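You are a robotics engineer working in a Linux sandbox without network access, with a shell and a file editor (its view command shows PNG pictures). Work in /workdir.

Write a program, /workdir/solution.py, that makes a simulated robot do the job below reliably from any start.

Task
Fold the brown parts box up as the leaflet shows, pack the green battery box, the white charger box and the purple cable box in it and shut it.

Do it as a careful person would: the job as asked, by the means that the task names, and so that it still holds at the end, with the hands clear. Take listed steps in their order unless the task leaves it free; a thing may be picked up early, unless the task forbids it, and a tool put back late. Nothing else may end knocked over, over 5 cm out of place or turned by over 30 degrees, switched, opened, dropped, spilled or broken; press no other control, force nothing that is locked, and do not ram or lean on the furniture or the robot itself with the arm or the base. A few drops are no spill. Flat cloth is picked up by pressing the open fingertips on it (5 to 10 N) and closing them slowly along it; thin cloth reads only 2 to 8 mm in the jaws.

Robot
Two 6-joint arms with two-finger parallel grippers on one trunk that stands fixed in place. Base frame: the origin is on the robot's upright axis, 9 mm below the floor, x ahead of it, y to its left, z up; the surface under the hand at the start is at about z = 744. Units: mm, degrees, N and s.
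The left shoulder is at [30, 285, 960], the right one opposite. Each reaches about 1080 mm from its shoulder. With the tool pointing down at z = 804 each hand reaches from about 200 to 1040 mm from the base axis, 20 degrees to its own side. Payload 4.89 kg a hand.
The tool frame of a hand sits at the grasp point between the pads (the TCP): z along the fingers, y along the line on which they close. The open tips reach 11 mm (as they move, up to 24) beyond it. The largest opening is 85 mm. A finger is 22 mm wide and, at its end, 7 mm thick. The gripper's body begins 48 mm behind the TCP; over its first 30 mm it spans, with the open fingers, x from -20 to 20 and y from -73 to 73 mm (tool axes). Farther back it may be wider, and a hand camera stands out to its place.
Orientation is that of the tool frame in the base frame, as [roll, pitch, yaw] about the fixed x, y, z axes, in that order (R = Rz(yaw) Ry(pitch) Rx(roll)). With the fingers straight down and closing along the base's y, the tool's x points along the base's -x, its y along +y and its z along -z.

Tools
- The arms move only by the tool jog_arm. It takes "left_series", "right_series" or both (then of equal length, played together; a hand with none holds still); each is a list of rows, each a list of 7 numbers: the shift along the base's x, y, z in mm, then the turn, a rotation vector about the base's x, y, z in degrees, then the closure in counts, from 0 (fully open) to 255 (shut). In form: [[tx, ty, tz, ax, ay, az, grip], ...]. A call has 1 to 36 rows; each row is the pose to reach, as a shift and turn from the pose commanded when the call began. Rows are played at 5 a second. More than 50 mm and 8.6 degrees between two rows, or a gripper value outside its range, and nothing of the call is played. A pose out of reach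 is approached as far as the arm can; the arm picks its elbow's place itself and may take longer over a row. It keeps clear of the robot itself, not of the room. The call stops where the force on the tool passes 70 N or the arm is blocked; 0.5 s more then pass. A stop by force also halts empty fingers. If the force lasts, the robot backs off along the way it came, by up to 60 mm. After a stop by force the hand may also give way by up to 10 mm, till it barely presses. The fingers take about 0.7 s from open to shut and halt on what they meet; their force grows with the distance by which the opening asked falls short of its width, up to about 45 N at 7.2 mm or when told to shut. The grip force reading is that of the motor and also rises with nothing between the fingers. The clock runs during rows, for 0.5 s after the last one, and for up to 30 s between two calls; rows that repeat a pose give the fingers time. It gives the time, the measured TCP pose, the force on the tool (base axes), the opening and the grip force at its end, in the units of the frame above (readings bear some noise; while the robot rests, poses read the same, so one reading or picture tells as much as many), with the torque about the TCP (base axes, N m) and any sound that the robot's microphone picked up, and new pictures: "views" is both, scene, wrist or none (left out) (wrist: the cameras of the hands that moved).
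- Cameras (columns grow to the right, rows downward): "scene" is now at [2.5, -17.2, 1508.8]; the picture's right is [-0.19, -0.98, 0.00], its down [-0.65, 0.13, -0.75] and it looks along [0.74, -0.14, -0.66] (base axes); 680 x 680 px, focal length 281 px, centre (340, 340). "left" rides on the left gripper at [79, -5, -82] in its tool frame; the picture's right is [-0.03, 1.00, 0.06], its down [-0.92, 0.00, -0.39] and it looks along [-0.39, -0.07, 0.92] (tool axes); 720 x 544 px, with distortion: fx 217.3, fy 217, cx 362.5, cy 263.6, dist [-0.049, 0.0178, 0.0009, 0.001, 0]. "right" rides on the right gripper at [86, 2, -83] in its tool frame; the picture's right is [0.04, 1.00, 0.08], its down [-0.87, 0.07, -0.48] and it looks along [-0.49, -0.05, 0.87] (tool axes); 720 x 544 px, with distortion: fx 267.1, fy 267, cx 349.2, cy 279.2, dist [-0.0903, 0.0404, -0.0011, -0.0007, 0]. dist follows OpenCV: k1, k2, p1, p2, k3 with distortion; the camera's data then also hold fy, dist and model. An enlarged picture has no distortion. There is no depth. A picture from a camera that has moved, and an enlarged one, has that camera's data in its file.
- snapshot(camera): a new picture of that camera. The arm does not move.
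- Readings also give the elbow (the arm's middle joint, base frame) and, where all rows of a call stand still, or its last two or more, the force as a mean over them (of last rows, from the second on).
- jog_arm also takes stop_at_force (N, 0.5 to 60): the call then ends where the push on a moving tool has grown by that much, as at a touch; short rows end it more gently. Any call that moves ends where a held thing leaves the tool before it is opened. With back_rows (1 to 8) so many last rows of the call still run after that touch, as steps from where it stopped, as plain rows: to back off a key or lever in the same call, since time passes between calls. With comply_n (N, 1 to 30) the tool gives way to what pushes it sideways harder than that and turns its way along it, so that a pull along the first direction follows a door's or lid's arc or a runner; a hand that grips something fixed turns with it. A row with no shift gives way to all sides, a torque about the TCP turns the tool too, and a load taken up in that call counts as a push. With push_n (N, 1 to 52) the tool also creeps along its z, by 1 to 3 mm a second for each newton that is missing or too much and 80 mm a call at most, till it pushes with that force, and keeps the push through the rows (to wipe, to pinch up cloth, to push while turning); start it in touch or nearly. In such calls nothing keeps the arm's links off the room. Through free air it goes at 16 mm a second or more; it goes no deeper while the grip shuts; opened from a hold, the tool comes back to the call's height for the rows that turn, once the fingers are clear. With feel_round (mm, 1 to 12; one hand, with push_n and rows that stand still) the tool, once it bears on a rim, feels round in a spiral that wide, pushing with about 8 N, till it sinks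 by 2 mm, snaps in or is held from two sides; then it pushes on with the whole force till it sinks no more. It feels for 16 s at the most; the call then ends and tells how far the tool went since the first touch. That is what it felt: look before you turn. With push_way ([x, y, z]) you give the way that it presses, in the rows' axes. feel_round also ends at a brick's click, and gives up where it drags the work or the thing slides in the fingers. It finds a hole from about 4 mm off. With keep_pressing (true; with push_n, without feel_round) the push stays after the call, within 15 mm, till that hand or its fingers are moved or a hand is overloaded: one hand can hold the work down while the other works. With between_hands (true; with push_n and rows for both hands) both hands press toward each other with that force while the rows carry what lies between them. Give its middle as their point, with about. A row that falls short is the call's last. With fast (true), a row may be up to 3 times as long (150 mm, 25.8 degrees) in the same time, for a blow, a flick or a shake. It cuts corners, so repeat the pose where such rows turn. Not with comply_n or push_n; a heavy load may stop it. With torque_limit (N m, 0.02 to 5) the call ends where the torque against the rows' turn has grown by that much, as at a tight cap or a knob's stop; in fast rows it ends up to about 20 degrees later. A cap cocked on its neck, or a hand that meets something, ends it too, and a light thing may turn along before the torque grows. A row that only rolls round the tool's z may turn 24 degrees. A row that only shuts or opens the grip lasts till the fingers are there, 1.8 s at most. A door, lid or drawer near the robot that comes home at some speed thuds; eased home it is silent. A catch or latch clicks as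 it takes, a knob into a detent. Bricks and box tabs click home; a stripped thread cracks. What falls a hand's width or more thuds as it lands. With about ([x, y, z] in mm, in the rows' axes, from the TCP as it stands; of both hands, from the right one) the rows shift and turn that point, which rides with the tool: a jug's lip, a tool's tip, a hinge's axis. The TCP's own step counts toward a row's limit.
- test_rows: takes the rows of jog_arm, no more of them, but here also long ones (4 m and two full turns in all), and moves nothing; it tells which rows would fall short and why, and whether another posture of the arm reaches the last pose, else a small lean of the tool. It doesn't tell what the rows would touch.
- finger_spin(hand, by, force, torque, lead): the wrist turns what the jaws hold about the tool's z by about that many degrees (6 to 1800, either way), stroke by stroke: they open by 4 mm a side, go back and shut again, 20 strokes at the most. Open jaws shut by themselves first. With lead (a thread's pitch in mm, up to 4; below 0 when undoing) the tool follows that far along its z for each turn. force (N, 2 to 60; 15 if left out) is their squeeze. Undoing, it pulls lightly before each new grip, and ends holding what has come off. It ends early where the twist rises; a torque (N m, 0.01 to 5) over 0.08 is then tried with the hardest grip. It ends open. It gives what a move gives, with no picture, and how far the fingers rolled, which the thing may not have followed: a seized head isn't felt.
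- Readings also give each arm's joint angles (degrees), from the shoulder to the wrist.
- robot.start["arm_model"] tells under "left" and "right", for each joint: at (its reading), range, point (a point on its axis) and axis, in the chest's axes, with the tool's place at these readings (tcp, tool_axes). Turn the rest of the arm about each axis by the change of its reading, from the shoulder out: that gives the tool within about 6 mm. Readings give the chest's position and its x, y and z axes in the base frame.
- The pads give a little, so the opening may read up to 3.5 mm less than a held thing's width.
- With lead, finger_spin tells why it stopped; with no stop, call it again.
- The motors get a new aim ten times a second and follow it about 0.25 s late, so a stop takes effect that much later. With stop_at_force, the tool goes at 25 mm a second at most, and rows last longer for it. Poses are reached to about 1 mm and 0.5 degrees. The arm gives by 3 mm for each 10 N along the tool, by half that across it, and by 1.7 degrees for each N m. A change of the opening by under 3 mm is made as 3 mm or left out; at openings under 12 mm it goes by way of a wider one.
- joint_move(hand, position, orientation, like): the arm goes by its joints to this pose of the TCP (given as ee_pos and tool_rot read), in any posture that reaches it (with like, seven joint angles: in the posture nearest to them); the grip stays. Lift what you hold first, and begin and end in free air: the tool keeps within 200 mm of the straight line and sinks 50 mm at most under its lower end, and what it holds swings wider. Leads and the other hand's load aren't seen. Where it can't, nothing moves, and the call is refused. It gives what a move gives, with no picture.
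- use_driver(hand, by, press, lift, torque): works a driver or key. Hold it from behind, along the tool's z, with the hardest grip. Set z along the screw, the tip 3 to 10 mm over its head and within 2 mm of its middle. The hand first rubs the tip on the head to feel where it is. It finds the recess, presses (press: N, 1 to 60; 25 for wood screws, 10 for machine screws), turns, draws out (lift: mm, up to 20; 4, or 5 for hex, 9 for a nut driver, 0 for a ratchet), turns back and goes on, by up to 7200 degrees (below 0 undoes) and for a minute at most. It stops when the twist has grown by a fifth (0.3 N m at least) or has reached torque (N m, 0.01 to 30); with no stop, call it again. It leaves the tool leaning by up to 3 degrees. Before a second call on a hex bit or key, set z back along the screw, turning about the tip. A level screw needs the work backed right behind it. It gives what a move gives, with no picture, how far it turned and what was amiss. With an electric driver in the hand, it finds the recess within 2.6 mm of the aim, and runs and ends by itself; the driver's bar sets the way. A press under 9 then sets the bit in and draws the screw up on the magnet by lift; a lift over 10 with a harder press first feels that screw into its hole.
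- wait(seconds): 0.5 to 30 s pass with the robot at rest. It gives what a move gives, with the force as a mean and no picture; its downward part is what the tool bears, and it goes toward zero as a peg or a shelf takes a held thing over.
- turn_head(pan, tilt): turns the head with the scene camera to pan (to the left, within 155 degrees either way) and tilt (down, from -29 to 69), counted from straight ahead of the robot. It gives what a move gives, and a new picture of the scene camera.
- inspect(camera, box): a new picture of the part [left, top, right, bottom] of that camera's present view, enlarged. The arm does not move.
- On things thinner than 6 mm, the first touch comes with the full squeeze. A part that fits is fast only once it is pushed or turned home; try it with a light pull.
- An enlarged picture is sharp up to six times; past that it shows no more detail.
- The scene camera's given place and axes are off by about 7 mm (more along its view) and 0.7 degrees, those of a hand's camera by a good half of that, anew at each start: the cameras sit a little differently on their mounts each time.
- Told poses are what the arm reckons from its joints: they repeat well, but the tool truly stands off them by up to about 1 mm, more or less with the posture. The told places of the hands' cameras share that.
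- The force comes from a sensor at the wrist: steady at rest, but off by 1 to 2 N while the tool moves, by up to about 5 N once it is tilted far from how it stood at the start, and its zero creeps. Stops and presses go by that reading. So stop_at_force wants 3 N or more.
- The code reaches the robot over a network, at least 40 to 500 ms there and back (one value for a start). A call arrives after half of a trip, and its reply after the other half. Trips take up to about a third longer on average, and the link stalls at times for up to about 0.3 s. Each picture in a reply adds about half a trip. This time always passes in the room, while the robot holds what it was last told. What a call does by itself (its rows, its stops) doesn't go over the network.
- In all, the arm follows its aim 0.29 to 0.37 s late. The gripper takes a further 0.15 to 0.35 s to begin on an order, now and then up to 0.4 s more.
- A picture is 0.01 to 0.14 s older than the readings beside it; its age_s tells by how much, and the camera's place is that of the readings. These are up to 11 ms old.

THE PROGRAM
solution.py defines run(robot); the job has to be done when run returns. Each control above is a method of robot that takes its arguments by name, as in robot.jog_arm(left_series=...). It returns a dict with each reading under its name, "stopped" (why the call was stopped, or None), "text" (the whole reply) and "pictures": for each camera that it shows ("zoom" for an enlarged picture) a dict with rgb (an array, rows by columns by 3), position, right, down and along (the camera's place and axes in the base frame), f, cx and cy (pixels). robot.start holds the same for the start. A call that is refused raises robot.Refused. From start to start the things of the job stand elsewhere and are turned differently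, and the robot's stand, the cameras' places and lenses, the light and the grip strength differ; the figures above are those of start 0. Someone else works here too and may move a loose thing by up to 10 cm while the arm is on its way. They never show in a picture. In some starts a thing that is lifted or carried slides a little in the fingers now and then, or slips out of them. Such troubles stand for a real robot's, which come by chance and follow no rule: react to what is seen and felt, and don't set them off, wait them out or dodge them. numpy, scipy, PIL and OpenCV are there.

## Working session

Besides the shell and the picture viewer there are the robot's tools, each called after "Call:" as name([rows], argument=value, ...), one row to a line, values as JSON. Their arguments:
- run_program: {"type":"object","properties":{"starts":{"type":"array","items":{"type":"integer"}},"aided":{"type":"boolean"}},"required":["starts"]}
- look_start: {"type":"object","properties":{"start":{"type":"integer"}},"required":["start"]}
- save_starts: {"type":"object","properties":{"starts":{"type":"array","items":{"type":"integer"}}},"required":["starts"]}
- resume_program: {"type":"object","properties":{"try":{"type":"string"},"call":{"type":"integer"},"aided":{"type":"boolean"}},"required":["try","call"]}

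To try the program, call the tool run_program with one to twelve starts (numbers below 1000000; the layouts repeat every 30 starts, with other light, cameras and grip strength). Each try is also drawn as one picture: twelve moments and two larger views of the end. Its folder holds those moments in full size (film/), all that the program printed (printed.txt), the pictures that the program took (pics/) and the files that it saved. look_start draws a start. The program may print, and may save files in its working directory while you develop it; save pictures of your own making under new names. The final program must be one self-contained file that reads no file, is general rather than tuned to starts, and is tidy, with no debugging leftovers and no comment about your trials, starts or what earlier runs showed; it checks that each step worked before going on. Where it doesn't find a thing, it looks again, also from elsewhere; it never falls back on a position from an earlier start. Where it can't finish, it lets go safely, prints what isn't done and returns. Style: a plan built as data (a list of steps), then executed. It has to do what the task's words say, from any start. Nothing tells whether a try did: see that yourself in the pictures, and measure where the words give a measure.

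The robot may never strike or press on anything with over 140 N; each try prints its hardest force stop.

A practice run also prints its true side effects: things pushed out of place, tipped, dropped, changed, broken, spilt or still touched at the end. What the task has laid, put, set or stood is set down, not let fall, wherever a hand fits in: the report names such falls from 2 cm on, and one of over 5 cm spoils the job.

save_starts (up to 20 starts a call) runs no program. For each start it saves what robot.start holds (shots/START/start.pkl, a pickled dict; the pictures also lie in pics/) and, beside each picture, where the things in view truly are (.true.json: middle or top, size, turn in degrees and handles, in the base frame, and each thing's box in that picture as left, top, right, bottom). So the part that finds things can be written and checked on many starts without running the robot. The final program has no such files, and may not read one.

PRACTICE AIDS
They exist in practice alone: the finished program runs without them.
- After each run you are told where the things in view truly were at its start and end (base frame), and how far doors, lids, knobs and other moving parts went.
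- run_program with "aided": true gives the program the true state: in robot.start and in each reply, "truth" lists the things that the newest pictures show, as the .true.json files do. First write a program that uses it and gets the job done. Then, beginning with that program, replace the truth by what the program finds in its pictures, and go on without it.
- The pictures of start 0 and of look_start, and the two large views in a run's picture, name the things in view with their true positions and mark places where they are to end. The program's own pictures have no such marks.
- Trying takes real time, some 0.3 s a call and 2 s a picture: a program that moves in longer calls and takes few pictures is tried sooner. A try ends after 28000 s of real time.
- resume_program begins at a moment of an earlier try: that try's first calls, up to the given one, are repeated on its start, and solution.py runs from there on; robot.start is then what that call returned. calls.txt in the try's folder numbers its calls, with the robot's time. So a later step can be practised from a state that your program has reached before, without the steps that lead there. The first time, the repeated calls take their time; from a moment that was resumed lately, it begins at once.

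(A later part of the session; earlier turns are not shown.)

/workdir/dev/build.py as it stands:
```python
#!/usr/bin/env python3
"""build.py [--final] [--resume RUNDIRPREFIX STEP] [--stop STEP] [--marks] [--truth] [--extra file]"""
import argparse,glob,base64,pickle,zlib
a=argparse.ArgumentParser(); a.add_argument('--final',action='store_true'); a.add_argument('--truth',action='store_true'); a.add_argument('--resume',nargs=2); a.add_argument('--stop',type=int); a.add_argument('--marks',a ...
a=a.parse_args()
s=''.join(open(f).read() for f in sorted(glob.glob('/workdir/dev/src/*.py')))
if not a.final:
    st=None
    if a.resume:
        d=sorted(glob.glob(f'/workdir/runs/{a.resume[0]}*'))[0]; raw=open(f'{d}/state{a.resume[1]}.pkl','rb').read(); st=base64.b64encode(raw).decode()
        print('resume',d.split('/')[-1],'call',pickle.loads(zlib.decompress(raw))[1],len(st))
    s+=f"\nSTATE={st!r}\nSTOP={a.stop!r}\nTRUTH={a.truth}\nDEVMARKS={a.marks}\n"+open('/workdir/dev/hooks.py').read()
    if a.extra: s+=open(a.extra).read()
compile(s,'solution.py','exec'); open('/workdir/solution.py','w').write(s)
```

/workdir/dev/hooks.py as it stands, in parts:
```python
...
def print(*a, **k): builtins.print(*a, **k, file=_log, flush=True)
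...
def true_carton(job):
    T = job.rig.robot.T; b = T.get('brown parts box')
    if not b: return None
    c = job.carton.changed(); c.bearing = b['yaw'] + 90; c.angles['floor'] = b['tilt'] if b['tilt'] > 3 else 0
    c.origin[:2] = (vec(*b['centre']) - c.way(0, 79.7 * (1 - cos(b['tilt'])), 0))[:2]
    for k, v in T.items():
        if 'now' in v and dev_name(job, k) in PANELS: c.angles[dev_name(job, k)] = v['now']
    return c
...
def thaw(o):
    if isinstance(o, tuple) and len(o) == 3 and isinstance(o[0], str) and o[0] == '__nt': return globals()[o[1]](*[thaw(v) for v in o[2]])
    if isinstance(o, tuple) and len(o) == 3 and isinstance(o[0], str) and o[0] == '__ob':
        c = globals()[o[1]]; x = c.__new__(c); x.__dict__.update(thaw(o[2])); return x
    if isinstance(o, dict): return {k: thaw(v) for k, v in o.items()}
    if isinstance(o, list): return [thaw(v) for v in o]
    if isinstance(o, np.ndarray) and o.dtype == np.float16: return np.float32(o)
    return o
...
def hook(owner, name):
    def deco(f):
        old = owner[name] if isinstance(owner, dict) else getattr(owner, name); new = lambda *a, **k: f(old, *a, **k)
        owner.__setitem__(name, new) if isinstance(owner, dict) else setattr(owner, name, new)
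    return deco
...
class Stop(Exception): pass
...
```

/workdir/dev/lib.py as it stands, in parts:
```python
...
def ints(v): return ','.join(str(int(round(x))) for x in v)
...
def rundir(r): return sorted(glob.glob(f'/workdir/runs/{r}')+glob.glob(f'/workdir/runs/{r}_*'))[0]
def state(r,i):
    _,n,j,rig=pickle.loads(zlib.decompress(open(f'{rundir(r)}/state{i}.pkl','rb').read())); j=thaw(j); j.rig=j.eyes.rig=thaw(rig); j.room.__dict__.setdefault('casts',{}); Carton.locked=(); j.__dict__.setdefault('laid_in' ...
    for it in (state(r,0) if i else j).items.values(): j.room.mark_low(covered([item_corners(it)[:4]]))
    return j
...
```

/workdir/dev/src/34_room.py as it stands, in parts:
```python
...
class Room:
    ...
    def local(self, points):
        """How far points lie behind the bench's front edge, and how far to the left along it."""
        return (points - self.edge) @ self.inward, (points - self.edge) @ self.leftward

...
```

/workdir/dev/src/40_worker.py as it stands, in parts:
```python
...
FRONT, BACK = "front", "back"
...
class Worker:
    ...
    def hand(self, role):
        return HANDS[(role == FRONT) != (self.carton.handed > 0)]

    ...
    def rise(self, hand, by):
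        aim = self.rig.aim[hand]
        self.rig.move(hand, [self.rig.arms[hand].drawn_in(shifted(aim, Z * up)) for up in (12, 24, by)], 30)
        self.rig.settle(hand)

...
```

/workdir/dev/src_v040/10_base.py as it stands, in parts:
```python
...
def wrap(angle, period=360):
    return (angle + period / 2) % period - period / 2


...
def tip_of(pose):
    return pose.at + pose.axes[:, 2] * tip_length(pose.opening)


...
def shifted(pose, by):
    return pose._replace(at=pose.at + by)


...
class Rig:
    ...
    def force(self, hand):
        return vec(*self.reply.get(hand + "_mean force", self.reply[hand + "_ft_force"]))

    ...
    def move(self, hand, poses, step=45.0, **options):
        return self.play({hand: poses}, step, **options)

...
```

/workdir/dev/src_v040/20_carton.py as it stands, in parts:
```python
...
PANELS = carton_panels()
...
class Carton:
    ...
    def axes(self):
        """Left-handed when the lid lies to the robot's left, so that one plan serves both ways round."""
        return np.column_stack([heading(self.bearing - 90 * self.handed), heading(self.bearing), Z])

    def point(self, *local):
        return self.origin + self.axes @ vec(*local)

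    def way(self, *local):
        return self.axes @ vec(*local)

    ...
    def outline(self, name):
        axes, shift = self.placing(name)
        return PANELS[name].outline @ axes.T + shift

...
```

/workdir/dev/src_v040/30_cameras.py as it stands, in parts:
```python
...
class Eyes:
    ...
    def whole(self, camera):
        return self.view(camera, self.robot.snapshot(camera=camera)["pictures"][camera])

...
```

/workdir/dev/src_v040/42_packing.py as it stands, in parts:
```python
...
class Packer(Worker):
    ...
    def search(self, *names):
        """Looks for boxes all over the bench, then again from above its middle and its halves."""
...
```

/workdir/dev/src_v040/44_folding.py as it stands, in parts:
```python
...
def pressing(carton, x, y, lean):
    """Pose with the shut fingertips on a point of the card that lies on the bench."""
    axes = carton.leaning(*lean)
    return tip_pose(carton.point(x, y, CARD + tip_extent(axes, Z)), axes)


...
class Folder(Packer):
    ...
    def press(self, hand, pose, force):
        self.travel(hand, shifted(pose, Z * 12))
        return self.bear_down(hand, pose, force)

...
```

View /workdir/runs/040_start116/film.png

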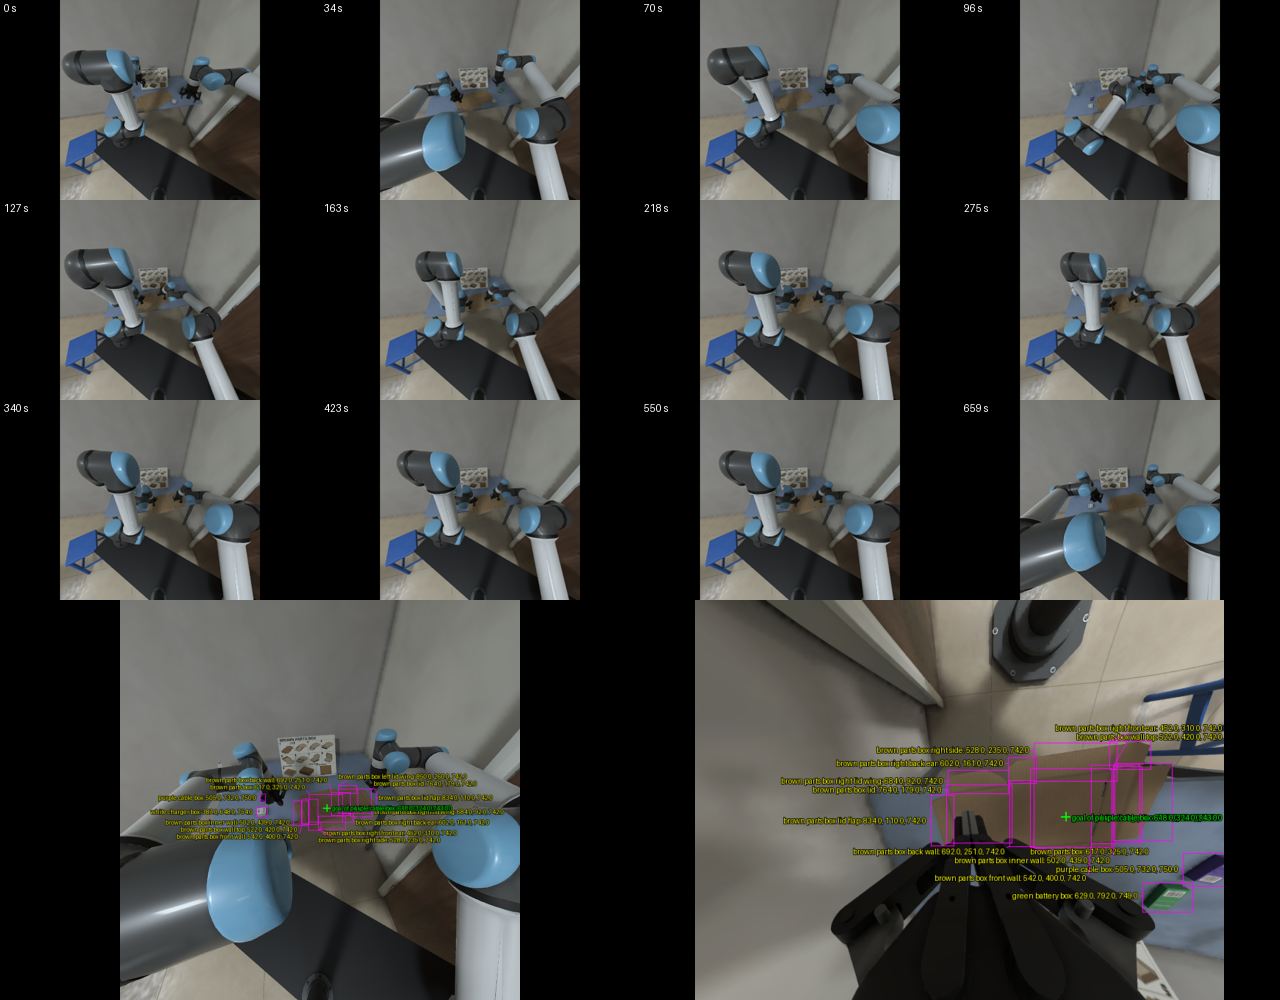

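```bash
cd /workdir/dev && cat e8.py; cat > e9.py <<'EOF'
@hook(Folder, 'riding')
def _(old, job, role, ys, stages):
    p = old(job, role, ys, stages); c = stages[0]
    print('  ride', role, ints(c.local(tip_of(p[0]))[:2]), 'z', ints(100 * p[0].axes[:, 2] @ c.axes), 'go', ints(((tip_of(p[-1]) - tip_of(p[0])) @ c.axes)[:2]))
    return p
@hook(Folder, 'press')
def _(old, job, hand, pose, force):
    r = old(job, hand, pose, force); print('   press', hand, ints(r), ints(job.rig.force(hand))); return r
EOF
python3 build.py --stop 3 --extra e9.py
```

```text
def run(robot):
    g=Rig(robot); B=truebox(robot.start)
    g.go('left',V(520,420,1080))
    for b in ([250,315,330,395],[318,297,398,377],[245,270,405,430]): robot.inspect(camera='scene',box=b)
```

Call:
run_program(starts=[116], aided=true)

```text
start 116: the program ran to its end; ended at 657 s after 444 calls; force stops 0; side effects: order hangs over the edge; picture: runs/042_start116/film.png
truly, at the start (base frame, mm): brown parts box middle [580.0, 494.0, 742.0], turned -123.0 degrees; green battery box middle [984.0, 190.0, 749.0], turned -98.0 degrees; brown parts box inside top [581.0, 493.0, 743.0], turned -123.0 degrees; white charger box middle [711.0, 199.0, 754.0], turned -164.0 degrees; purple cable box middle [505.0, 732.0, 750.0], turned 120.0 degrees; brown parts box front wall middle [491.0, 551.0, 742.0], turned to -0.0 degrees (shut 90.0, open 0.0); brown parts box wall top middle [467.0, 567.0, 742.0], turned to -0.0 degrees (shut 90.0, open 0.0); brown parts box left front ear middle [559.0, 658.0, 742.0], turned to -0.0 degrees (shut 90.0, open 0.0); brown parts box inner wall middle [444.0, 582.0, 742.0], turned to -0.0 degrees (shut 90.0, open 0.0); brown parts box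 left side middle [649.0, 600.0, 742.0], turned to 0.0 degrees (shut 90.0, open 0.0); brown parts box right front ear middle [422.0, 445.0, 742.0], turned to -0.0 degrees (shut 90.0, open 0.0); brown parts box back wall middle [669.0, 436.0, 742.0], turned to -0.0 degrees (shut 90.0, open 0.0); brown parts box right side middle [511.0, 387.0, 742.0], turned to 0.0 degrees (shut 90.0, open 0.0); brown parts box left back ear middle [737.0, 543.0, 742.0], turned to 0.0 degrees (shut 90.0, open 0.0); brown parts box right back ear middle [599.0, 330.0, 742.0], turned to 0.0 degrees (shut 90.0, open 0.0); brown parts box lid middle [754.0, 381.0, 742.0], turned to 0.0 degrees (shut 90.0, open 0.0)
truly, at the end (base frame, mm): brown parts box middle [618.0, 325.0, 742.0], turned -135.0 degrees; green battery box middle [629.0, 793.0, 749.0], turned -51.0 degrees; brown parts box inside top [619.0, 324.0, 743.0], turned -135.0 degrees; white charger box middle [388.0, 648.0, 754.0], turned -142.0 degrees; purple cable box middle [505.0, 732.0, 750.0], turned 120.0 degrees; brown parts box right lid wing middle [684.0, 92.0, 742.0], turned to 0.1 degrees (shut 90.0, open 0.0); brown parts box right back ear middle [603.0, 161.0, 742.0], turned to -0.0 degrees (shut 90.0, open 0.0); brown parts box inner wall middle [503.0, 439.0, 742.0], turned to -0.0 degrees (shut 90.0, open 0.0); brown parts box lid middle [765.0, 179.0, 742.0], turned to 0.0 degrees (shut 90.0, open 0.0); brown parts box wall top middle [523.0, 419.0, 742.0], turned to 0.2 degrees (shut 90.0, open 0.0); brown parts box right front ear middle [453.0, 310.0, 742.0], turned to 0.0 degrees (shut 90.0, open 0.0); brown parts box lid flap middle [835.0, 109.0, 742.0], turned to 0.1 degrees (shut 90.0, open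 0.0); brown parts box front wall middle [543.0, 399.0, 742.0], turned to 0.0 degrees (shut 90.0, open 0.0); brown parts box back wall middle [693.0, 250.0, 742.0], turned to -0.0 degrees (shut 90.0, open 0.0); brown parts box right side middle [528.0, 235.0, 742.0], turned to 0.0 degrees (shut 90.0, open 0.0); brown parts box left lid wing middle [851.0, 260.0, 742.0], turned to 0.1 degrees (shut 90.0, open 0.0)
truly, parts that move: brown parts box front wall turns from 90 (shut) to 0 (open) degrees: -0 at the start, -0 to -0 on the way, 0 at the end; brown parts box wall top turns from 90 (shut) to 0 (open) degrees: -0 at the start, -0 to 0.2 on the way, 0.2 at the end; brown parts box left front ear turns from 90 (shut) to 0 (open) degrees: -0 at the start, -0 to 0.1 on the way, 0 at the end; brown parts box inner wall turns from 90 (shut) to 0 (open) degrees: -0 at the start, -0 to -0 on the way, -0 at the end; brown parts box left side turns from 90 (shut) to 0 (open) degrees: 0 at the start, 0 to 0 on the way, 0 at the end; brown parts box right front ear turns from 90 (shut) to 0 (open) degrees: -0 at the start, -0 to -0 on the way, 0 at the end; brown parts box back wall turns from 90 (shut) to 0 (open) degrees: -0 at the start, -0.2 to -0 on the way, -0 at the end; brown parts box right side turns from 90 (shut) to 0 (open) degrees: 0 at the start, 0 to 0 on the way, 0 at the end
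```

```bash
cd /workdir/dev && head -60 ../runs/042_start116/log.txt | cut -c1-160
```

```text
[0 survey 13 t27] top 741.1/741.0 edge 474,382 walls 1 handed 1
[1 choose_stand 13 t27] 
[102 choose_spot 13 t27] spot 616,293 -51 from 580,494 327 aside ['green', 'white']
  item 19 green  err -1,2,1,-8,-1
  item 19 purple NONE
  pick 32 white  left 90 0 w54.8 ask49.2 got53.6 16.6N
  pick 49 green  left 180 -12 w49.5 ask47.0 got49.9 19.0N
[2 make_room 62 t118] 
  ride front 30,-110 z -25,25,-94 go 114,136
  ride back 30,110 z -56,-21,-80 go 183,125
   press left 0,0,-6 -2,0,15
   press right 0,0,-10 -4,-3,12
  look 79 a95 mv -50,-71,13
  ride front 30,-110 z -25,25,-94 go 48,64
  ride back 30,110 z -25,-25,-94 go 97,58
   press left 0,0,-7 -4,-2,14
   press right 0,0,-10 -4,-2,13
  look 95 a97 mv -35,-45,10
  ride front 30,-110 z -25,25,-94 go 28,39
  ride back 30,110 z -25,-25,-94 go 65,36
   press left 0,0,-6 -2,0,13
   press right 0,0,-8 -3,-2,11
  look 110 a97 mv -33,-42,9
  ride front 30,-110 z -25,25,-94 go 24,35
  ride back 30,110 z -25,-25,-94 go 59,32
   press left 0,0,-6 -2,0,14
   press right 0,0,-9 -3,-2,12
  look 126 a97 mv -29,-36,8
  ride front 30,-110 z -25,25,-94 go 20,30
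  ride back 30,110 z -25,-25,-94 go 52,28
   press left 0,0,-7 -2,2,13
   press right 0,0,-8 -4,-2,11
  look 141 a96 mv -28,-35,8
  ride front 30,-110 z -25,25,-94 go 19,29
  ride back 30,110 z -25,-25,-94 go 51,27
   press left 0,0,-5 -2,1,10
   press right 0,0,-8 -4,-2,11
  look 155 a97 mv -28,-34,8
  ride front 30,-110 z -25,25,-94 go 19,29
  ride back 30,110 z -25,-25,-94 go 51,26
   press left 0,0,-7 -3,1,13
   press right 0,0,-10 -3,-2,14
  look 171 a98 mv -25,-29,7
  ride front 30,-110 z -25,25,-94 go 16,25
  ride back 30,110 z -25,-25,-94 go 44,23
   press left 0,0,-6 -2,0,14
   press right 0,0,-8 -3,-2,11
  look 186 a97 mv -25,-29,7
slide the blank there: the blank does not come to the bench's edge
  ride front 30,-110 z -25,25,-94 go 15,24
  ride back 30,110 z -25,-25,-94 go 44,22
   press left 0,0,-6 -2,0,13
   press right 0,0,-8 -3,-2,11
  look 208 a97 mv -22,-26,7
  ride front 30,-110 z -25,25,-94 go 14,22
  ride back 30,110 z -25,-25,-94 go 40,20
   press left 0,0,-5 -2,0,11
   press right 0,0,-8 -3,-2,12
  look 222 a97 mv -22,-25,7
  ride front 30,-110 z -25,25,-94 go 13,21
```

```bash
cd /workdir/dev && cat lib.py | head -60; cat src/20_carton.py | head -80
```

```text
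import glob,pickle,json,time,sys
for f in sorted(glob.glob('/workdir/dev/src/*.py')): exec(compile(open(f).read(),f,'exec'),globals())
np.set_printoptions(precision=1,suppress=True,linewidth=200)
class FakeRobot:
    Refused=KeyError
    def __init__(s,start): s.start=start
def shot(s):
    st=pickle.load(open(f'/workdir/shots/{s}/start.pkl','rb')); T={}
    for f in glob.glob(f'/workdir/shots/{s}/pics/*.true.json'): T.update({t['name']:t for t in json.load(open(f))['things']})
    return Rig(FakeRobot(st)),st,T
def show(ims,cols,w=None):
    ims=[np.uint8(np.clip(i*255. if i.dtype!=np.uint8 else i,0,255)) for i in ims]; ims=[np.dstack([i]*3) if i.ndim==2 else i for i in ims]
    w=w or ims[0].shape[1]; h=int(ims[0].shape[0]*w/ims[0].shape[1]); ims=[cv2.resize(i,(w,h),interpolation=cv2.INTER_AREA) for i in ims]
    ims+=[ims[0]*0]*(-len(ims)%cols); cv2.imwrite('/workdir/dev/v.png',np.vstack([np.hstack(ims[i:i+cols]) for i in range(0,len(ims),cols)])[...,::-1])
def survey_data(s):
    rig,st,T=shot(s); D=pickle.load(open(f'/workdir/runs/026_start{s}/data.pkl','rb')); out=[]
    for d in D:
        if d[0]=='touch': touch=d[1]; continue
        rig.reply=d[3]; v=View(d[2],d[1],rig); v.tag=d[0]; v.rgb=d[2]['rgb']; out.append(v); T.update(d[4])
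    return rig,out,T,touch
SURVEYS=(1,4,7,10,17,20,25)
import os
def calibrated(s):
    rig,V,T,touch=survey_data(s); f=f'/tmp/cal{s}.pkl'
    if not os.path.exists(f):
        c,_=spot_blank(V[:3],740); c.origin[2]=touch-2; c,m=calibrate([v for v in V if v.tag in('look','zoom')],c,True); pickle.dump((c.origin,c.bearing,m),open(f,'wb'))
    o,b,m=pickle.load(open(f,'rb'))
    for v in V: v.mounted(m[v.camera])
    return rig,V,T,Carton(o,b,1 if sin(b)<0 else -1)
def overlay(v,c,rgb=None):
    im=np.uint8(255*((v.rgb if rgb is None else rgb)/255)**.75); p=c.marks()[0]
    for q in v.pixels(p[~c.hides(p,v.at)]): cv2.circle(im,tuple(np.int32(np.clip(q,-99,9999)*8)),10,(255,0,0),-1,cv2.LINE_AA,3)
    return im
def start_balls(rig): return np.vstack([rig.arms[h].balls(rig.aim[h]) for h in HANDS])
def item_err(it,b):
    if it is None: return 'NONE'
    k=int(b['size'][1]>b['size'][0]); return ','.join(f'{x:.0f}' for x in [*(it.at-b['centre'])[:2],wrap(it.bearing-b['yaw']-90*k,180),*(it.size[:2]-sorted(b['size'][:2])[::-1])])
def ints(v): return ','.join(str(int(round(x))) for x in v)
def staged(s):
    """Folder for a saved start, from its first pictures and the true places"""
    rig,st,T=shot(s); j=Folder(FakeRobot(st)); b=T['brown parts box']; V=list(j.eyes.first.values()); f=f'/tmp/mounts{s}.pkl'
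    c=Carton((*b['centre'][:2],b['foot_top_z'][0]),b['yaw']+90,1)
    j.room=Room(V,j.eyes.first['scene'],c); c.handed=1 if heading(c.bearing)@j.room.leftward<0 else -1; j.carton=c
    for n in USUAL_SIZES:
        if n in T:
            t=T[n]; k=int(t['size'][1]>t['size'][0]); j.items[n]=Item(vec(*t['centre'][:2],c.origin[2]),t['yaw']+90*k,vec(*sorted(t['size'][:2])[::-1],t['size'][2]))
    return j
import zlib
_h=open('/workdir/dev/hooks.py').read(); exec(_h[_h.index('def thaw'):_h.index('JOB = [')]); exec(_h[_h.index('def short'):_h.index('def true_carton')])
def rundir(r): return sorted(glob.glob(f'/workdir/runs/{r}')+glob.glob(f'/workdir/runs/{r}_*'))[0]
def state(r,i):
    _,n,j,rig=pickle.loads(zlib.decompress(open(f'{rundir(r)}/state{i}.pkl','rb').read())); j=thaw(j); j.rig=j.eyes.rig=thaw(rig); j.room.__dict__.setdefault('casts',{}); Carton.locked=(); j.__dict__.setdefault('laid_in',set()); j.rig.__dict__.setdefault('knocks',0)
    for it in (state(r,0) if i else j).items.values(): j.room.mark_low(covered([item_corners(it)[:4]]))
    return j
def dumped(r,f,j):
    """a look/item dump with its views"""
    d=thaw(pickle.load(open(f'{rundir(r)}/{f}.pkl','rb'))); j.rig.reply=d['reply']; V=[]
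    for n,cam,p in d['shots']:
        p['rgb']=cv2.imread(picfile(r,n))[...,::-1]; v=j.room.balanced(j.eyes.view('scene' if cam=='zoom' else cam,p)); v.rgb=p['rgb']; V.append(v)
    return d,V


# ---------------------------------------------------------------- the carton

# Carton frame: the origin lies under the middle of the floor panel, x points to the side that is
# nearer to the robot, y to the lid and z up. Outlines are those of the flat blank.
CARD = 1.5
Panel = namedtuple("Panel", "parent crease outward depth outline")


def both_halves(half):
    return half + [(-x, y) for x, y in reversed(half)]


def carton_panels():
    def panel(parent, crease, outward, outline):
        crease, outward = vec(*crease, CARD / 2), vec(*outward, 0)
        outline = np.array([(x, y, CARD / 2) for x, y in outline])
        return Panel(parent, crease, outward, ((outline - crease) @ outward).max(), outline)

    panels = {
        "floor": panel(None, (0, 79.7), (0, -1), both_halves([(100.9, -79.5), (100.9, 79.5)])),
        "front wall": panel("floor", (0, -79.5), (0, -1), both_halves([(101.8, -79.5), (101.8, -131.7)])),
        "wall top": panel("front wall", (0, -131.7), (0, -1), both_halves([(99.5, -131.7), (99.5, -136.3)])),
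        "inner wall": panel("wall top", (0, -136.3), (0, -1), both_halves([(99.2, -136.3), (96.2, -186.2)])),
        "back wall": panel("floor", (0, 79.5), (0, 1), both_halves([(101.8, 79.5), (101.8, 131.6)])),
        "lid": panel("back wall", (0, 131.6), (0, 1), both_halves([(97.5, 131.6), (97.5, 283.7)])),
        "flap": panel("lid", (0, 283.7), (0, 1), both_halves([(94, 283.7), (83, 328)])),
    }
    for name, s in (("near", 1), ("far", -1)):
        sided = lambda points: [(s * x, y) for x, y in points]
        panels[name + " side"] = panel("floor", (s * 100.9, 0), (s, 0), sided(
            [(100.9, -77.1), (153.3, -77.1), (153.3, 77.1), (100.9, 77.1)]))
        for end, e, tip in (("front", -1, 136.6), ("back", 1, 133.6)):
            panels[f"{name} {end} ear"] = panel(name + " side", (s * 100.9, e * 77.1), (0, e), sided(
                [(103, e * 77.1), (152.3, e * 77.1), (152.3, e * (tip - 19.7)), (142.4, e * tip), (103, e * tip)]))
        panels[name + " wing"] = panel("lid", (s * 97.5, 208), (s, 0), sided(
            [(97.5, 136.3), (107, 138.6), (116, 144.5), (125, 153.5), (134.5, 167.5), (143.3, 185),
             (143.3, 261), (97.5, 279)]))
    return panels


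def edge_marks():
    """Pairs of points 1 mm apart along all edges, the panel of each, and the panel hinged there (or -1)."""
    def hinged(panel, a, b):
        return panel.parent and max(abs((end - panel.crease) @ panel.outward) for end in (a, b)) < 0.1

    marks = []
    for owner, (name, panel) in enumerate(PANELS.items()):
        for a, b in zip(panel.outline, np.roll(panel.outline, -1, axis=0)):
            child = [k for k, other in enumerate(PANELS.values()) if other.parent == name and hinged(other, a, b)]
            count = 0 if hinged(panel, a, b) else int(round(norm(b - a) / 7))
            for point in a + np.outer(np.arange(count) + 0.5, b - a) / max(count, 1):
                marks.append(([point, point + unit(b - a)], owner, (child + [-1])[0]))
    return map(np.array, zip(*marks))


PANELS = carton_panels()
MARKS, MARK_OWNERS, MARK_CREASES = edge_marks()


def set_after(fold):
    """About the angle that a crease keeps once a finger has pushed it so far and let go."""
    return 0.6 * (fold - 20)


class Carton:
    """Where the carton lies and how far each crease is folded; the floor's angle tips it back onto its lid."""

    def __init__(self, origin, bearing, handed):
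        self.origin, self.bearing, self.handed = np.array(origin, float), bearing, handed
        self.angles = dict.fromkeys(PANELS, 0.0)
        self.locked = ()

    @property
    def axes(self):
        """Left-handed when the lid lies to the robot's left, so that one plan serves both ways round."""
        return np.column_stack([heading(self.bearing - 90 * self.handed), heading(self.bearing), Z])

    def point(self, *local):
```

```bash
cd /workdir/dev && cat > /tmp/a.py <<'EOF'
exec(open('/workdir/dev/lib.py').read())
for r in ['042_start116','039_start86','035_start56']:
    j=state(r,2); R=j.room
    def ext(c):
        p=np.vstack([c.outline(n) for n in PANELS]); d,a=R.local(p); return ints([d.min(),d.max(),a.min(),a.max()])
    print(r,'ends',R.ends,'walls',R.walls,'depth',R.depth,'spot',ext(j.spot), ints(R.local(j.spot.origin)))
    for f in sorted(glob.glob(rundir(r)+'/look*.pkl'))[:32:2]:
        d=thaw(pickle.load(open(f,'rb'))); t=d['true']
        print('  ',f[-7:-4],ext(t),ints(R.local(t.origin)),round(wrap(t.bearing-j.spot.bearing)),end=';')
    print()
EOF
python3 /tmp/a.py
```

```text
042_start116 ends [-569.9  625.8] walls [(-1, np.float64(-584.9456721390692))] depth 693.4653777846079 spot -98,208,-413,101 55,-85
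   013 -28,371,-243,301 153,94 18;   044 -28,371,-243,301 153,94 18;   062 -28,371,-243,301 153,94 18;   079 -64,310,-342,200 111,-3 13;   095 -75,277,-372,164 94,-35 9;   110 -78,273,-378,158 91,-41 9;   126 -82,264,-384,151 86,-47 8;   141 -82,264,-385,150 85,-48 8;   155 -83,263,-385,149 84,-49 8;   171 -84,256,-390,142 81,-54 7;   186 -84,256,-390,142 81,-54 7;   198 -84,256,-390,142 81,-54 7;   213 -87,253,-393,139 79,-57 7;   227 -86,249,-393,137 78,-58 6;   243 -86,248,-394,137 78,-59 6;   257 -86,248,-394,137 78,-59 6;
039_start86 ends [-582.3  613.5] walls [(-1, np.float64(-597.3081739810627))] depth 693.7096652296465 spot -98,208,-425,89 55,-97
   013 -28,372,-256,288 154,81 18;   044 -28,372,-256,288 154,81 18;   062 -28,372,-256,288 154,81 18;   078 -93,215,-422,94 61,-93 -1;   092 -98,209,-426,89 56,-98 0;   121 -98,209,-425,90 56,-97 0;   135 -86,209,-425,90 56,-97 0;   151 -86,201,-425,90 56,-97 0;   166 -85,203,-425,90 58,-97 0;   193 -84,203,-426,89 58,-97 0;   209 -82,205,-536,-21 60,-207 0;   225 -85,202,-545,-30 57,-216 0;   241 -89,198,-545,-55 57,-216 -1;   265 -89,199,-546,-100 57,-217 -1;   282 -191,213,-388,90 65,-63 -31;   297 -198,230,-349,115 77,-41 -39;
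035_start56 ends [-574.1  625.1] walls [(-1, np.float64(-589.1427345279936))] depth 695.159707867406 spot -98,208,-417,97 55,-89
   013 -28,371,-247,298 154,91 18;   044 -28,371,-247,298 154,91 18;   062 -28,371,-247,298 154,91 18;   080 -96,213,-413,104 58,-84 -1;   095 -99,209,-417,100 55,-88 -1;   124 -98,209,-417,99 56,-88 -1;   138 -86,209,-416,99 57,-88 0;   154 -86,201,-416,99 57,-88 0;   169 -85,202,-417,98 57,-88 0;   196 -84,203,-417,98 59,-88 0;   211 -84,203,-508,7 59,-179 0;   226 -86,201,-529,-14 57,-201 0;   242 -87,200,-536,-21 55,-207 0;   258 -87,200,-536,-47 55,-207 0;   282 -90,198,-536,-90 57,-207 -1;   299 -162,217,-424,68 75,-91 -24;
```

```bash
cd /workdir/dev && sed -n 80,138p src/20_carton.py; cat > e9.py <<'EOF'
@hook(Folder, 'drag')
def _(old, job, places):
    rig = job.rig; hand = job.hand(FRONT); sign = 1
    for lean, force, step in [((15, -15), 14, 8), ((0, 0), 14, 8), ((0, 0), 30, 8), ((15, 0), 14, 8), ((0, -15), 14, 8), ((35, 0), 14, 8), ((15, -15), 35, 8), ((15, -15), 6, 8), ((15, -15), 14, 2), ((15, -15), 14, 20), ((0, -35), 14, 8)]:
      for sign in (1, -1):
        c = job.carton
        p = pressing(c, 0, 60, lean); s = job.press(hand, p, force); f0 = rig.force(hand) @ c.axes
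        rig.move(hand, [shifted(p, s + c.way(0, 40 * sign, 0))], step); f1 = rig.force(hand) @ c.axes
        job.rise(hand, 30); job.eyes.whole(job.hand(BACK)); t = true_carton(job)
        print(lean, force, step, 40 * sign, 'F', ints(f0), '->', f1, 'moved', ints(c.local(t.point(0, 60, 0))[:2] - (0, 60)), round(wrap(t.bearing - c.bearing)))
        job.carton = t
    raise Stop()
EOF
python3 build.py --resume 042_start116 2 --extra e9.py
```

```text
    def point(self, *local):
        return self.origin + self.axes @ vec(*local)

    def way(self, *local):
        return self.axes @ vec(*local)

    def local(self, points):
        return (points - self.origin) @ self.axes

    def leaning(self, near, lidward, camera=(1, 0, 0)):
        """Tool axes with the wrist leaning toward the robot and toward the lid by these angles."""
        return tool_axes(-self.way(tan(near), tan(lidward), 1), self.way(*camera))

    def apart(self, other):
        """About how far the ends of two cartons lie from each other."""
        return norm(other.origin - self.origin) + 3.5 * abs(wrap(other.bearing - self.bearing))

    def changed(self, angles=None, shift=(0, 0, 0), spin=0.0):
        other = Carton(self.origin + shift, self.bearing + spin, self.handed)
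        other.angles, other.locked = {**self.angles, **(angles or {})}, self.locked
        return other

    def placing(self, name, parent=None):
        """Axes and shift that take a panel from the flat blank to where it is now."""
        panel = PANELS[name]
        axes, shift = parent or (self.placing(panel.parent) if panel.parent else (self.axes, self.origin))
        fold = turn(cross(panel.outward, Z), self.angles[name])
        return axes @ fold, shift + axes @ (panel.crease - fold @ panel.crease)

    def on(self, name, x, y):
        """Where the blank's point (x, y) of that panel is now."""
        axes, shift = self.placing(name)
        return shift + axes @ vec(x, y, CARD / 2)

    def outline(self, name):
        axes, shift = self.placing(name)
        return PANELS[name].outline @ axes.T + shift

    def marks(self):
        """Where the edge marks are now, and the points 1 mm farther along their edges."""
        placed = {}
        for name, panel in PANELS.items():
            placed[name] = self.placing(name, placed.get(panel.parent))
        axes, shifts = map(np.array, zip(*placed.values()))
        return np.einsum("nij,nkj->kni", axes[MARK_OWNERS], MARKS) + shifts[MARK_OWNERS]

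    def height(self):
        return self.marks()[0][:, 2].max() - self.origin[2]

    def hides(self, points, eye):
        """Which points lie behind a panel, seen from the eye."""
        hidden = np.zeros(len(points), bool)
        for name, panel in PANELS.items():
            axes, shift = self.placing(name)
            spots, top = ((p - shift) @ axes - Z * CARD / 2 for p in (points, eye))
            behind = spots[:, 2] * np.sign(top[2]) < -1
            share = spots[behind, 2:] / (spots[behind, 2:] - top[2])
            hidden[behind] |= within(spots[behind] + (top - spots[behind]) * share, panel.outline) > 0.5
        return hidden
resume 042_start116 call 62 48524
```

Call:
resume_program(try="042_start116", call=62, aided=true)

```text
start 116: the program ran to its end; ended at 663 s after 379 calls; force stops 0; side effects: order hangs over the edge; picture: runs/043_start116/film.png
truly, at the start (base frame, mm): brown parts box middle [580.0, 494.0, 742.0], turned -123.0 degrees; green battery box middle [984.0, 190.0, 749.0], turned -98.0 degrees; brown parts box inside top [581.0, 493.0, 743.0], turned -123.0 degrees; white charger box middle [711.0, 199.0, 754.0], turned -164.0 degrees; purple cable box middle [505.0, 732.0, 750.0], turned 120.0 degrees; brown parts box front wall middle [491.0, 551.0, 742.0], turned to -0.0 degrees (shut 90.0, open 0.0); brown parts box wall top middle [467.0, 567.0, 742.0], turned to -0.0 degrees (shut 90.0, open 0.0); brown parts box left front ear middle [559.0, 658.0, 742.0], turned to -0.0 degrees (shut 90.0, open 0.0); brown parts box inner wall middle [444.0, 582.0, 742.0], turned to -0.0 degrees (shut 90.0, open 0.0); brown parts box left side middle [649.0, 600.0, 742.0], turned to 0.0 degrees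 (shut 90.0, open 0.0); brown parts box right front ear middle [422.0, 445.0, 742.0], turned to -0.0 degrees (shut 90.0, open 0.0); brown parts box back wall middle [669.0, 436.0, 742.0], turned to -0.0 degrees (shut 90.0, open 0.0); brown parts box right side middle [511.0, 387.0, 742.0], turned to 0.0 degrees (shut 90.0, open 0.0); brown parts box left back ear middle [737.0, 543.0, 742.0], turned to 0.0 degrees (shut 90.0, open 0.0); brown parts box right back ear middle [599.0, 330.0, 742.0], turned to 0.0 degrees (shut 90.0, open 0.0); brown parts box lid middle [754.0, 381.0, 742.0], turned to 0.0 degrees (shut 90.0, open 0.0)
truly, at the end (base frame, mm): brown parts box middle [617.0, 325.0, 742.0], turned -135.0 degrees; green battery box middle [629.0, 793.0, 749.0], turned -51.0 degrees; brown parts box inside top [618.0, 324.0, 743.0], turned -135.0 degrees; white charger box middle [388.0, 648.0, 754.0], turned -142.0 degrees; purple cable box middle [505.0, 732.0, 750.0], turned 120.0 degrees; brown parts box right lid wing middle [685.0, 93.0, 742.0], turned to 0.1 degrees (shut 90.0, open 0.0); brown parts box right back ear middle [603.0, 161.0, 742.0], turned to -0.0 degrees (shut 90.0, open 0.0); brown parts box inner wall middle [502.0, 439.0, 742.0], turned to -0.0 degrees (shut 90.0, open 0.0); brown parts box lid middle [765.0, 179.0, 742.0], turned to 0.0 degrees (shut 90.0, open 0.0); brown parts box wall top middle [522.0, 420.0, 742.0], turned to 0.2 degrees (shut 90.0, open 0.0); brown parts box right front ear middle [452.0, 310.0, 742.0], turned to 0.0 degrees (shut 90.0, open 0.0); brown parts box lid flap middle [835.0, 110.0, 742.0], turned to 0.0 degrees (shut 90.0, open 0.0); brown parts box front wall middle [542.0, 400.0, 742.0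], turned to -0.0 degrees (shut 90.0, open 0.0); brown parts box back wall middle [692.0, 251.0, 742.0], turned to -0.0 degrees (shut 90.0, open 0.0); brown parts box right side middle [528.0, 235.0, 742.0], turned to 0.0 degrees (shut 90.0, open 0.0); brown parts box left lid wing middle [851.0, 261.0, 742.0], turned to 0.1 degrees (shut 90.0, open 0.0)
truly, parts that move: brown parts box front wall turns from 90 (shut) to 0 (open) degrees: -0 at the start, -0 to -0 on the way, -0 at the end; brown parts box wall top turns from 90 (shut) to 0 (open) degrees: -0 at the start, -0 to 0.2 on the way, 0.2 at the end; brown parts box left front ear turns from 90 (shut) to 0 (open) degrees: -0 at the start, -0 to 0.1 on the way, 0 at the end; brown parts box inner wall turns from 90 (shut) to 0 (open) degrees: -0 at the start, -0 to -0 on the way, -0 at the end; brown parts box left side turns from 90 (shut) to 0 (open) degrees: 0 at the start, 0 to 0 on the way, 0 at the end; brown parts box right front ear turns from 90 (shut) to 0 (open) degrees: -0 at the start, -0 to -0 on the way, 0 at the end; brown parts box back wall turns from 90 (shut) to 0 (open) degrees: -0 at the start, -0.1 to -0 on the way, -0 at the end; brown parts box right side turns from 90 (shut) to 0 (open) degrees: 0 at the start, 0 to 0 on the way, 0 at the end
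```

```bash
cd /workdir/dev; sed -i "s/@hook(Folder, 'drag')/@hook(Folder, 'riding')/; s/def _(old, job, places):/def _(old, job, *a):/" e9.py && python3 build.py --resume 042_start116 2 --extra e9.py
```

```text
resume 042_start116 call 62 48524
```

Call:
resume_program(try="042_start116", call=62, aided=true)

```text
start 116: the program ran to its end; ended at 314 s after 124 calls; force stops 0; side effects: none; picture: runs/044_start116/film.png
truly, at the start (base frame, mm): brown parts box middle [580.0, 494.0, 742.0], turned -123.0 degrees; green battery box middle [984.0, 190.0, 749.0], turned -98.0 degrees; brown parts box inside top [581.0, 493.0, 743.0], turned -123.0 degrees; white charger box middle [711.0, 199.0, 754.0], turned -164.0 degrees; purple cable box middle [505.0, 732.0, 750.0], turned 120.0 degrees; brown parts box front wall middle [491.0, 551.0, 742.0], turned to -0.0 degrees (shut 90.0, open 0.0); brown parts box wall top middle [467.0, 567.0, 742.0], turned to -0.0 degrees (shut 90.0, open 0.0); brown parts box left front ear middle [559.0, 658.0, 742.0], turned to -0.0 degrees (shut 90.0, open 0.0); brown parts box inner wall middle [444.0, 582.0, 742.0], turned to -0.0 degrees (shut 90.0, open 0.0); brown parts box left side middle [649.0, 600.0, 742.0], turned to 0.0 degrees (shut 90.0, open 0.0); brown parts box right front ear middle [422.0, 445.0, 742.0], turned to -0.0 degrees (shut 90.0, open 0.0); brown parts box back wall middle [669.0, 436.0, 742.0], turned to -0.0 degrees (shut 90.0, open 0.0); brown parts box right side middle [511.0, 387.0, 742.0], turned to 0.0 degrees (shut 90.0, open 0.0); brown parts box left back ear middle [737.0, 543.0, 742.0], turned to 0.0 degrees (shut 90.0, open 0.0); brown parts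 box right back ear middle [599.0, 330.0, 742.0], turned to 0.0 degrees (shut 90.0, open 0.0); brown parts box lid middle [754.0, 381.0, 742.0], turned to 0.0 degrees (shut 90.0, open 0.0)
truly, at the end (base frame, mm): brown parts box middle [604.0, 485.0, 742.0], turned -126.0 degrees; green battery box middle [629.0, 793.0, 749.0], turned -51.0 degrees; brown parts box inside top [605.0, 484.0, 743.0], turned -126.0 degrees; white charger box middle [388.0, 648.0, 754.0], turned -142.0 degrees; purple cable box middle [505.0, 732.0, 750.0], turned 120.0 degrees; brown parts box back wall middle [690.0, 423.0, 742.0], turned to 0.0 degrees (shut 90.0, open 0.0); brown parts box front wall middle [518.0, 546.0, 742.0], turned to 0.0 degrees (shut 90.0, open 0.0); brown parts box right side middle [530.0, 381.0, 742.0], turned to 0.1 degrees (shut 90.0, open 0.0); brown parts box left side middle [678.0, 588.0, 742.0], turned to 0.1 degrees (shut 90.0, open 0.0); brown parts box wall top middle [495.0, 563.0, 742.0], turned to 0.1 degrees (shut 90.0, open 0.0); brown parts box right back ear middle [615.0, 320.0, 742.0], turned to 0.1 degrees (shut 90.0, open 0.0); brown parts box left back ear middle [763.0, 526.0, 742.0], turned to 0.1 degrees (shut 90.0, open 0.0); brown parts box inner wall middle [472.0, 579.0, 742.0], turned to 0.0 degrees (shut 90.0, open 0.0); brown parts box right front ear middle [443.0, 444.0, 742.0], turned to 0.0 degrees (shut 90.0, open 0.0); brown parts box lid middle [773.0, 364.0, 742.0], turned to -0.0 degrees (shut 90.0, open 0.0); brown parts box right lid wing middle [707.0, 266.0, 742.0], turned to 0.0 degrees (shut 90.0, open 0.0)
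truly, parts that move: brown parts box front wall turns from 90 (shut) to 0 (open) degrees: -0 at the start, -0 to 0.1 on the way, 0 at the end; brown parts box wall top turns from 90 (shut) to 0 (open) degrees: -0 at the start, -0 to 0.1 on the way, 0.1 at the end; brown parts box left front ear turns from 90 (shut) to 0 (open) degrees: -0 at the start, -0 to 0.1 on the way, 0.1 at the end; brown parts box inner wall turns from 90 (shut) to 0 (open) degrees: -0 at the start, -0 to -0 on the way, 0 at the end; brown parts box left side turns from 90 (shut) to 0 (open) degrees: 0 at the start, 0 to 0.1 on the way, 0.1 at the end; brown parts box right front ear turns from 90 (shut) to 0 (open) degrees: -0 at the start, -0 to -0 on the way, 0 at the end; brown parts box back wall turns from 90 (shut) to 0 (open) degrees: -0 at the start, -0 to 0.1 on the way, 0 at the end; brown parts box right side turns from 90 (shut) to 0 (open) degrees: 0 at the start, 0 to 0.1 on the way, 0.1 at the end
```

```bash
cd /workdir/dev && cat ../runs/044_start116/log.txt | cut -c1-160
```

```text
(15, -15) 14 8 40 F 1,-2,14 -> [ 0.3 -8.7 13.7] moved 0,2 0
(15, -15) 14 8 -40 F 2,-3,14 -> [-0.1  6.5 12. ] moved 1,-1 0
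(0, 0) 14 8 40 F 3,-3,12 -> [-0.2 -8.1 13.6] moved -1,2 0
(0, 0) 14 8 -40 F 2,-3,13 -> [-0.5  7.6 12.9] moved 0,0 0
(0, 0) 30 8 40 F 6,-5,24 -> [  1.  -16.5  26.6] moved 0,2 0
(0, 0) 30 8 -40 F 4,-5,25 -> [ 0.5 14.4 23.1] moved 1,-1 0
(15, 0) 14 8 40 F 3,-3,13 -> [ 0.5 -8.5 13.3] moved -1,1 0
(15, 0) 14 8 -40 F 2,-3,13 -> [ 0.2  7.2 12.4] moved 0,0 0
(0, -15) 14 8 40 F 2,-2,11 -> [-2.1 -8.7 14.1] moved 0,1 0
(0, -15) 14 8 -40 F 1,-2,12 -> [-0.9  6.7 10.5] moved 0,0 0
(35, 0) 14 8 40 F 2,-3,14 -> [ -0.6 -10.5  17. ] moved 0,1 0
(35, 0) 14 8 -40 F 1,-3,16 -> [ 0.4  6.8 14.4] moved 0,0 0
(15, -15) 35 8 40 F 4,-5,32 -> [  1.5 -22.9  35.5] moved 0,9 0
(15, -15) 35 8 -40 F 4,-6,36 -> [ 1.4 18.3 31.4] moved 0,-14 0
(15, -15) 6 8 40 F 0,-1,7 -> [-0.9 -4.7  8.1] moved -1,1 0
(15, -15) 6 8 -40 F 1,-1,7 -> [-0.5  2.6  5.8] moved 0,0 0
(15, -15) 14 2 40 F 1,-3,15 -> [-0.  -8.7 13.6] moved -1,9 1
(15, -15) 14 2 -40 F 0,-2,15 -> [ 0.1  8.4 15. ] moved -1,-1 0
(15, -15) 14 20 40 F 1,-2,15 -> [-1.2 -9.5 13.6] moved 1,13 -4
(15, -15) 14 20 -40 F 1,-3,14 -> [-0.7  7.1 13.2] moved 0,-1 0
(0, -35) 14 8 40 F 1,-1,12 -> [-2.7 -8.5 11.2] moved 0,3 0
(0, -35) 14 8 -40 F 1,-1,12 -> [-2.3  7.8 11.8] moved -1,-1 0
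```

```bash
cd /workdir/dev; cat > /tmp/a.py <<'EOF'
import glob,re
for f in sorted(glob.glob('/workdir/runs/0[34]*/log.txt')):
    L=open(f).read().split('\n')
    try: a=next(i for i,l in enumerate(L) if l.startswith('[2 ')); b=next(i for i,l in enumerate(L) if l.startswith('[3 '))
    except StopIteration: continue
    s=next((l for l in L if ' spot ' in l),'')
    m=re.search(r'spot (\S+) (\S+) from (\S+) (\S+)',s)
    print(f[14:-8].replace('start',''),m and m.groups(),[re.search(r'mv (\S+)',l).group(1) for l in L[a:b] if ' mv ' in l])
EOF
python3 /tmp/a.py | tr -d "'()" 
```

```text
031_32 691,89, -86, 821,93, 243 [-4,-1,-3]
031_33 730,-6, -95, 825,-65, 276 []
031_35 717,38, -85, 795,8, 285 []
031_36 675,53, -96, 815,-235, 235 [-10,-1,-3]
031_43 669,-119, 86, 822,-135, 111 [4,-1,2]
031_46 641,-46, 88, 842,-155, 117 [6,1,2]
031_53 626,66, -84, 756,81, 286 []
031_58 624,75, -87, 758,48, 269 []
032_30 662,161, -88, 780,-43, 282 [-3,-4,2]
032_34 696,44, -92, 786,-104, 304 []
032_39 660,116, -93, 846,-172, 251 [-8,-3,-1]
032_40 655,205, -97, 764,-187, 248 [0,-16,0]
032_41 675,47, -85, 801,-36, 250 [-7,1,-3, -3,1,-1]
032_44 681,59, -85, 779,15, 295 []
032_62 691,85, -86, 819,94, 243 [-1,-1,-3]
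033_45 699,20, -88, 828,-103, 230 [2,-8,-1]
033_48 651,146, -93, 767,-168, 257 [1,-13,1]
033_49 669,106, -86, 754,63, 265 []
033_51 669,-145, 86, 795,-223, 85 []
033_52 657,79, -88, 739,1, 270 []
033_54 656,71, -88, 780,13, 282 []
033_59 644,97, -88, 795,21, 266 [5,-4,0]
033_60 665,61, -88, 779,-43, 282 []
033_68 723,-20, -94, 804,-106, 248 [4,-5,0]
033_70 655,207, -97, 763,-188, 248 [-3,-13,0]
033_92 686,148, -86, 819,92, 243 [2,-3,-2]
035_56 616,292, -51, 580,494, 327 [2,6,-1]
039_121 700,-1, 93, 810,-74, 105 []
039_122 685,178, -86, 821,94, 243 []
039_130 656,204, -97, 763,-187, 248 [-12,-3,0]
039_132 638,79, -92, 713,-356, 210 [-11,-9,-3]
039_138 654,204, -93, 767,-169, 257 [1,-15,0]
039_140 643,50, -90, 828,-21, 272 [-12,1,3, -4,0,1]
039_145 671,137, -95, 808,-208, 253 [-3,-7,0]
039_86 614,293, -51, 580,494, 327 [0,5,0]
041_152 681,211, -86, 819,94, 243 [-7,-2,-4]
```

```bash
cd /workdir/dev && cat > /tmp/a.py <<'EOF'
exec(open('/workdir/dev/lib.py').read())
import re
P={10:(90,-174),11:(94,-120),16:(90,112),18:(78,312),19:(133,225)}
for f in sorted(glob.glob('/workdir/runs/03[1-9]*/log.txt')+glob.glob('/workdir/runs/041*/log.txt')):
    t=open(f).read(); S={int(a):int(b) for a,b in re.findall(r'\[(\d+) \w+ (\d+)',t)}
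    if 19 not in S or 9 not in S or 17 not in S: continue
    d=f[:-8]; r=d.split('/')[-1]
    _,n,j,rig=pickle.loads(zlib.decompress(open(d+'/state9.pkl','rb').read())); j=thaw(j)
    looks=sorted(int(x[-7:-4]) for x in glob.glob(d+'/look*.pkl')); out=[]
    for i,(x,y) in P.items():
        L=[l for l in looks if S[i-1]<=l<S[i]]
        offs=[]
        for l in L:
            c=thaw(pickle.load(open(f'{d}/look{l:03d}.pkl','rb')))['got']; offs.append((j.spot.point(x,y,0)-c.point(x,y,0))@j.room.inward)
        out.append(ints(offs))
    print(r.replace('start',''),' | '.join(out))
EOF
python3 /tmp/a.py
```

```text
031_32 -4,-4 | -6,-3 | 1 | 0 | -1
031_33 0,1 | -2,0 | 0 | -3 | -2
031_35 -1,1 | -3,-1 | 1 | -6,-4 | 0
031_36 -3,-2 | -4,-3 | -2 | -8,-6,-1 | 4
031_43 -2,-1 | -4,-2 | -2 | -6,-5 | -1
031_46 -1,0 | -3,-1 | 1 | -1 | -1
031_53 -1,-1 | -3,-2 | -3 | -10,-6,-1 | 3
031_58 -1,-1 | -3,-1 | -2 | -7,-5,-1 | 2
032_30 1,1 | -2,0 | 0 | -6,-5 | -1
032_34 -1,0 | -4,-2 | 1 | 0 | -1
032_39 -3,-1 | -4,-2 | -4 | -11,-6,-1 | 4
032_40 0,0 | -2,-1 | 2 | -4 | -2
032_41 -6,-6,-5,0 | 1,6 | 7 | -1 | 1
032_44 0,1 | -2,0 | 0 | -8,-7,-6,-5,-3,-4 | -3
032_62 -3,-2 | -4,-3 | 0 | -8,-6,-1 | 4
033_45 -2,0 | -4,-1 | 9 | 12 | 10
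033_48 -2,-1 | -4,-2 | 2 | -2 | 0
033_49 0,0 | -2,-1 | -2 | -8,-6,-1 | 3
033_51 0,0 | -2,-1 | -4 | -14,-7,-2 | 4
033_52 -2,-2 | -4,-2 | -5,-2 | -7,-6,0 | 5
033_54 0,1 | -3,-1 | -1 | -8,-5,-1 | 4
033_59 -5,-4 | -7,-5,-4 | 2 | -4 | -2
033_60 0,0 | -3,-1 | -2 | -12,-6,0 | 5
033_68 -3,-3 | -6,-4 | 2 | 0 | 1
033_70 -1,0 | -2,-2 | 3 | 2 | 3
033_92 -1,-1 | -4,-2 | 6 | 6 | 5
039_121 -8,-8,-4 | -3,0 | 4 | -1 | 0
039_130 -3,-3 | -4,-4 | -6,-4 | -7,-5,-1 | 3
039_132 -1,-1 | -3,-2 | -1 | -8,-6,0 | 4
039_138 -3,-2 | -4,-3 | 4 | 1 | 2
039_140 -3,-3 | -5,-4 | -13,-6,0 | -13,-7,-1 | 6
039_145 0,1 | -2,-1 | -2 | -10,-7,-2 | 3
041_152 -3,-2 | -4,-3 | -3 | -11,-7,-2 | 3
```

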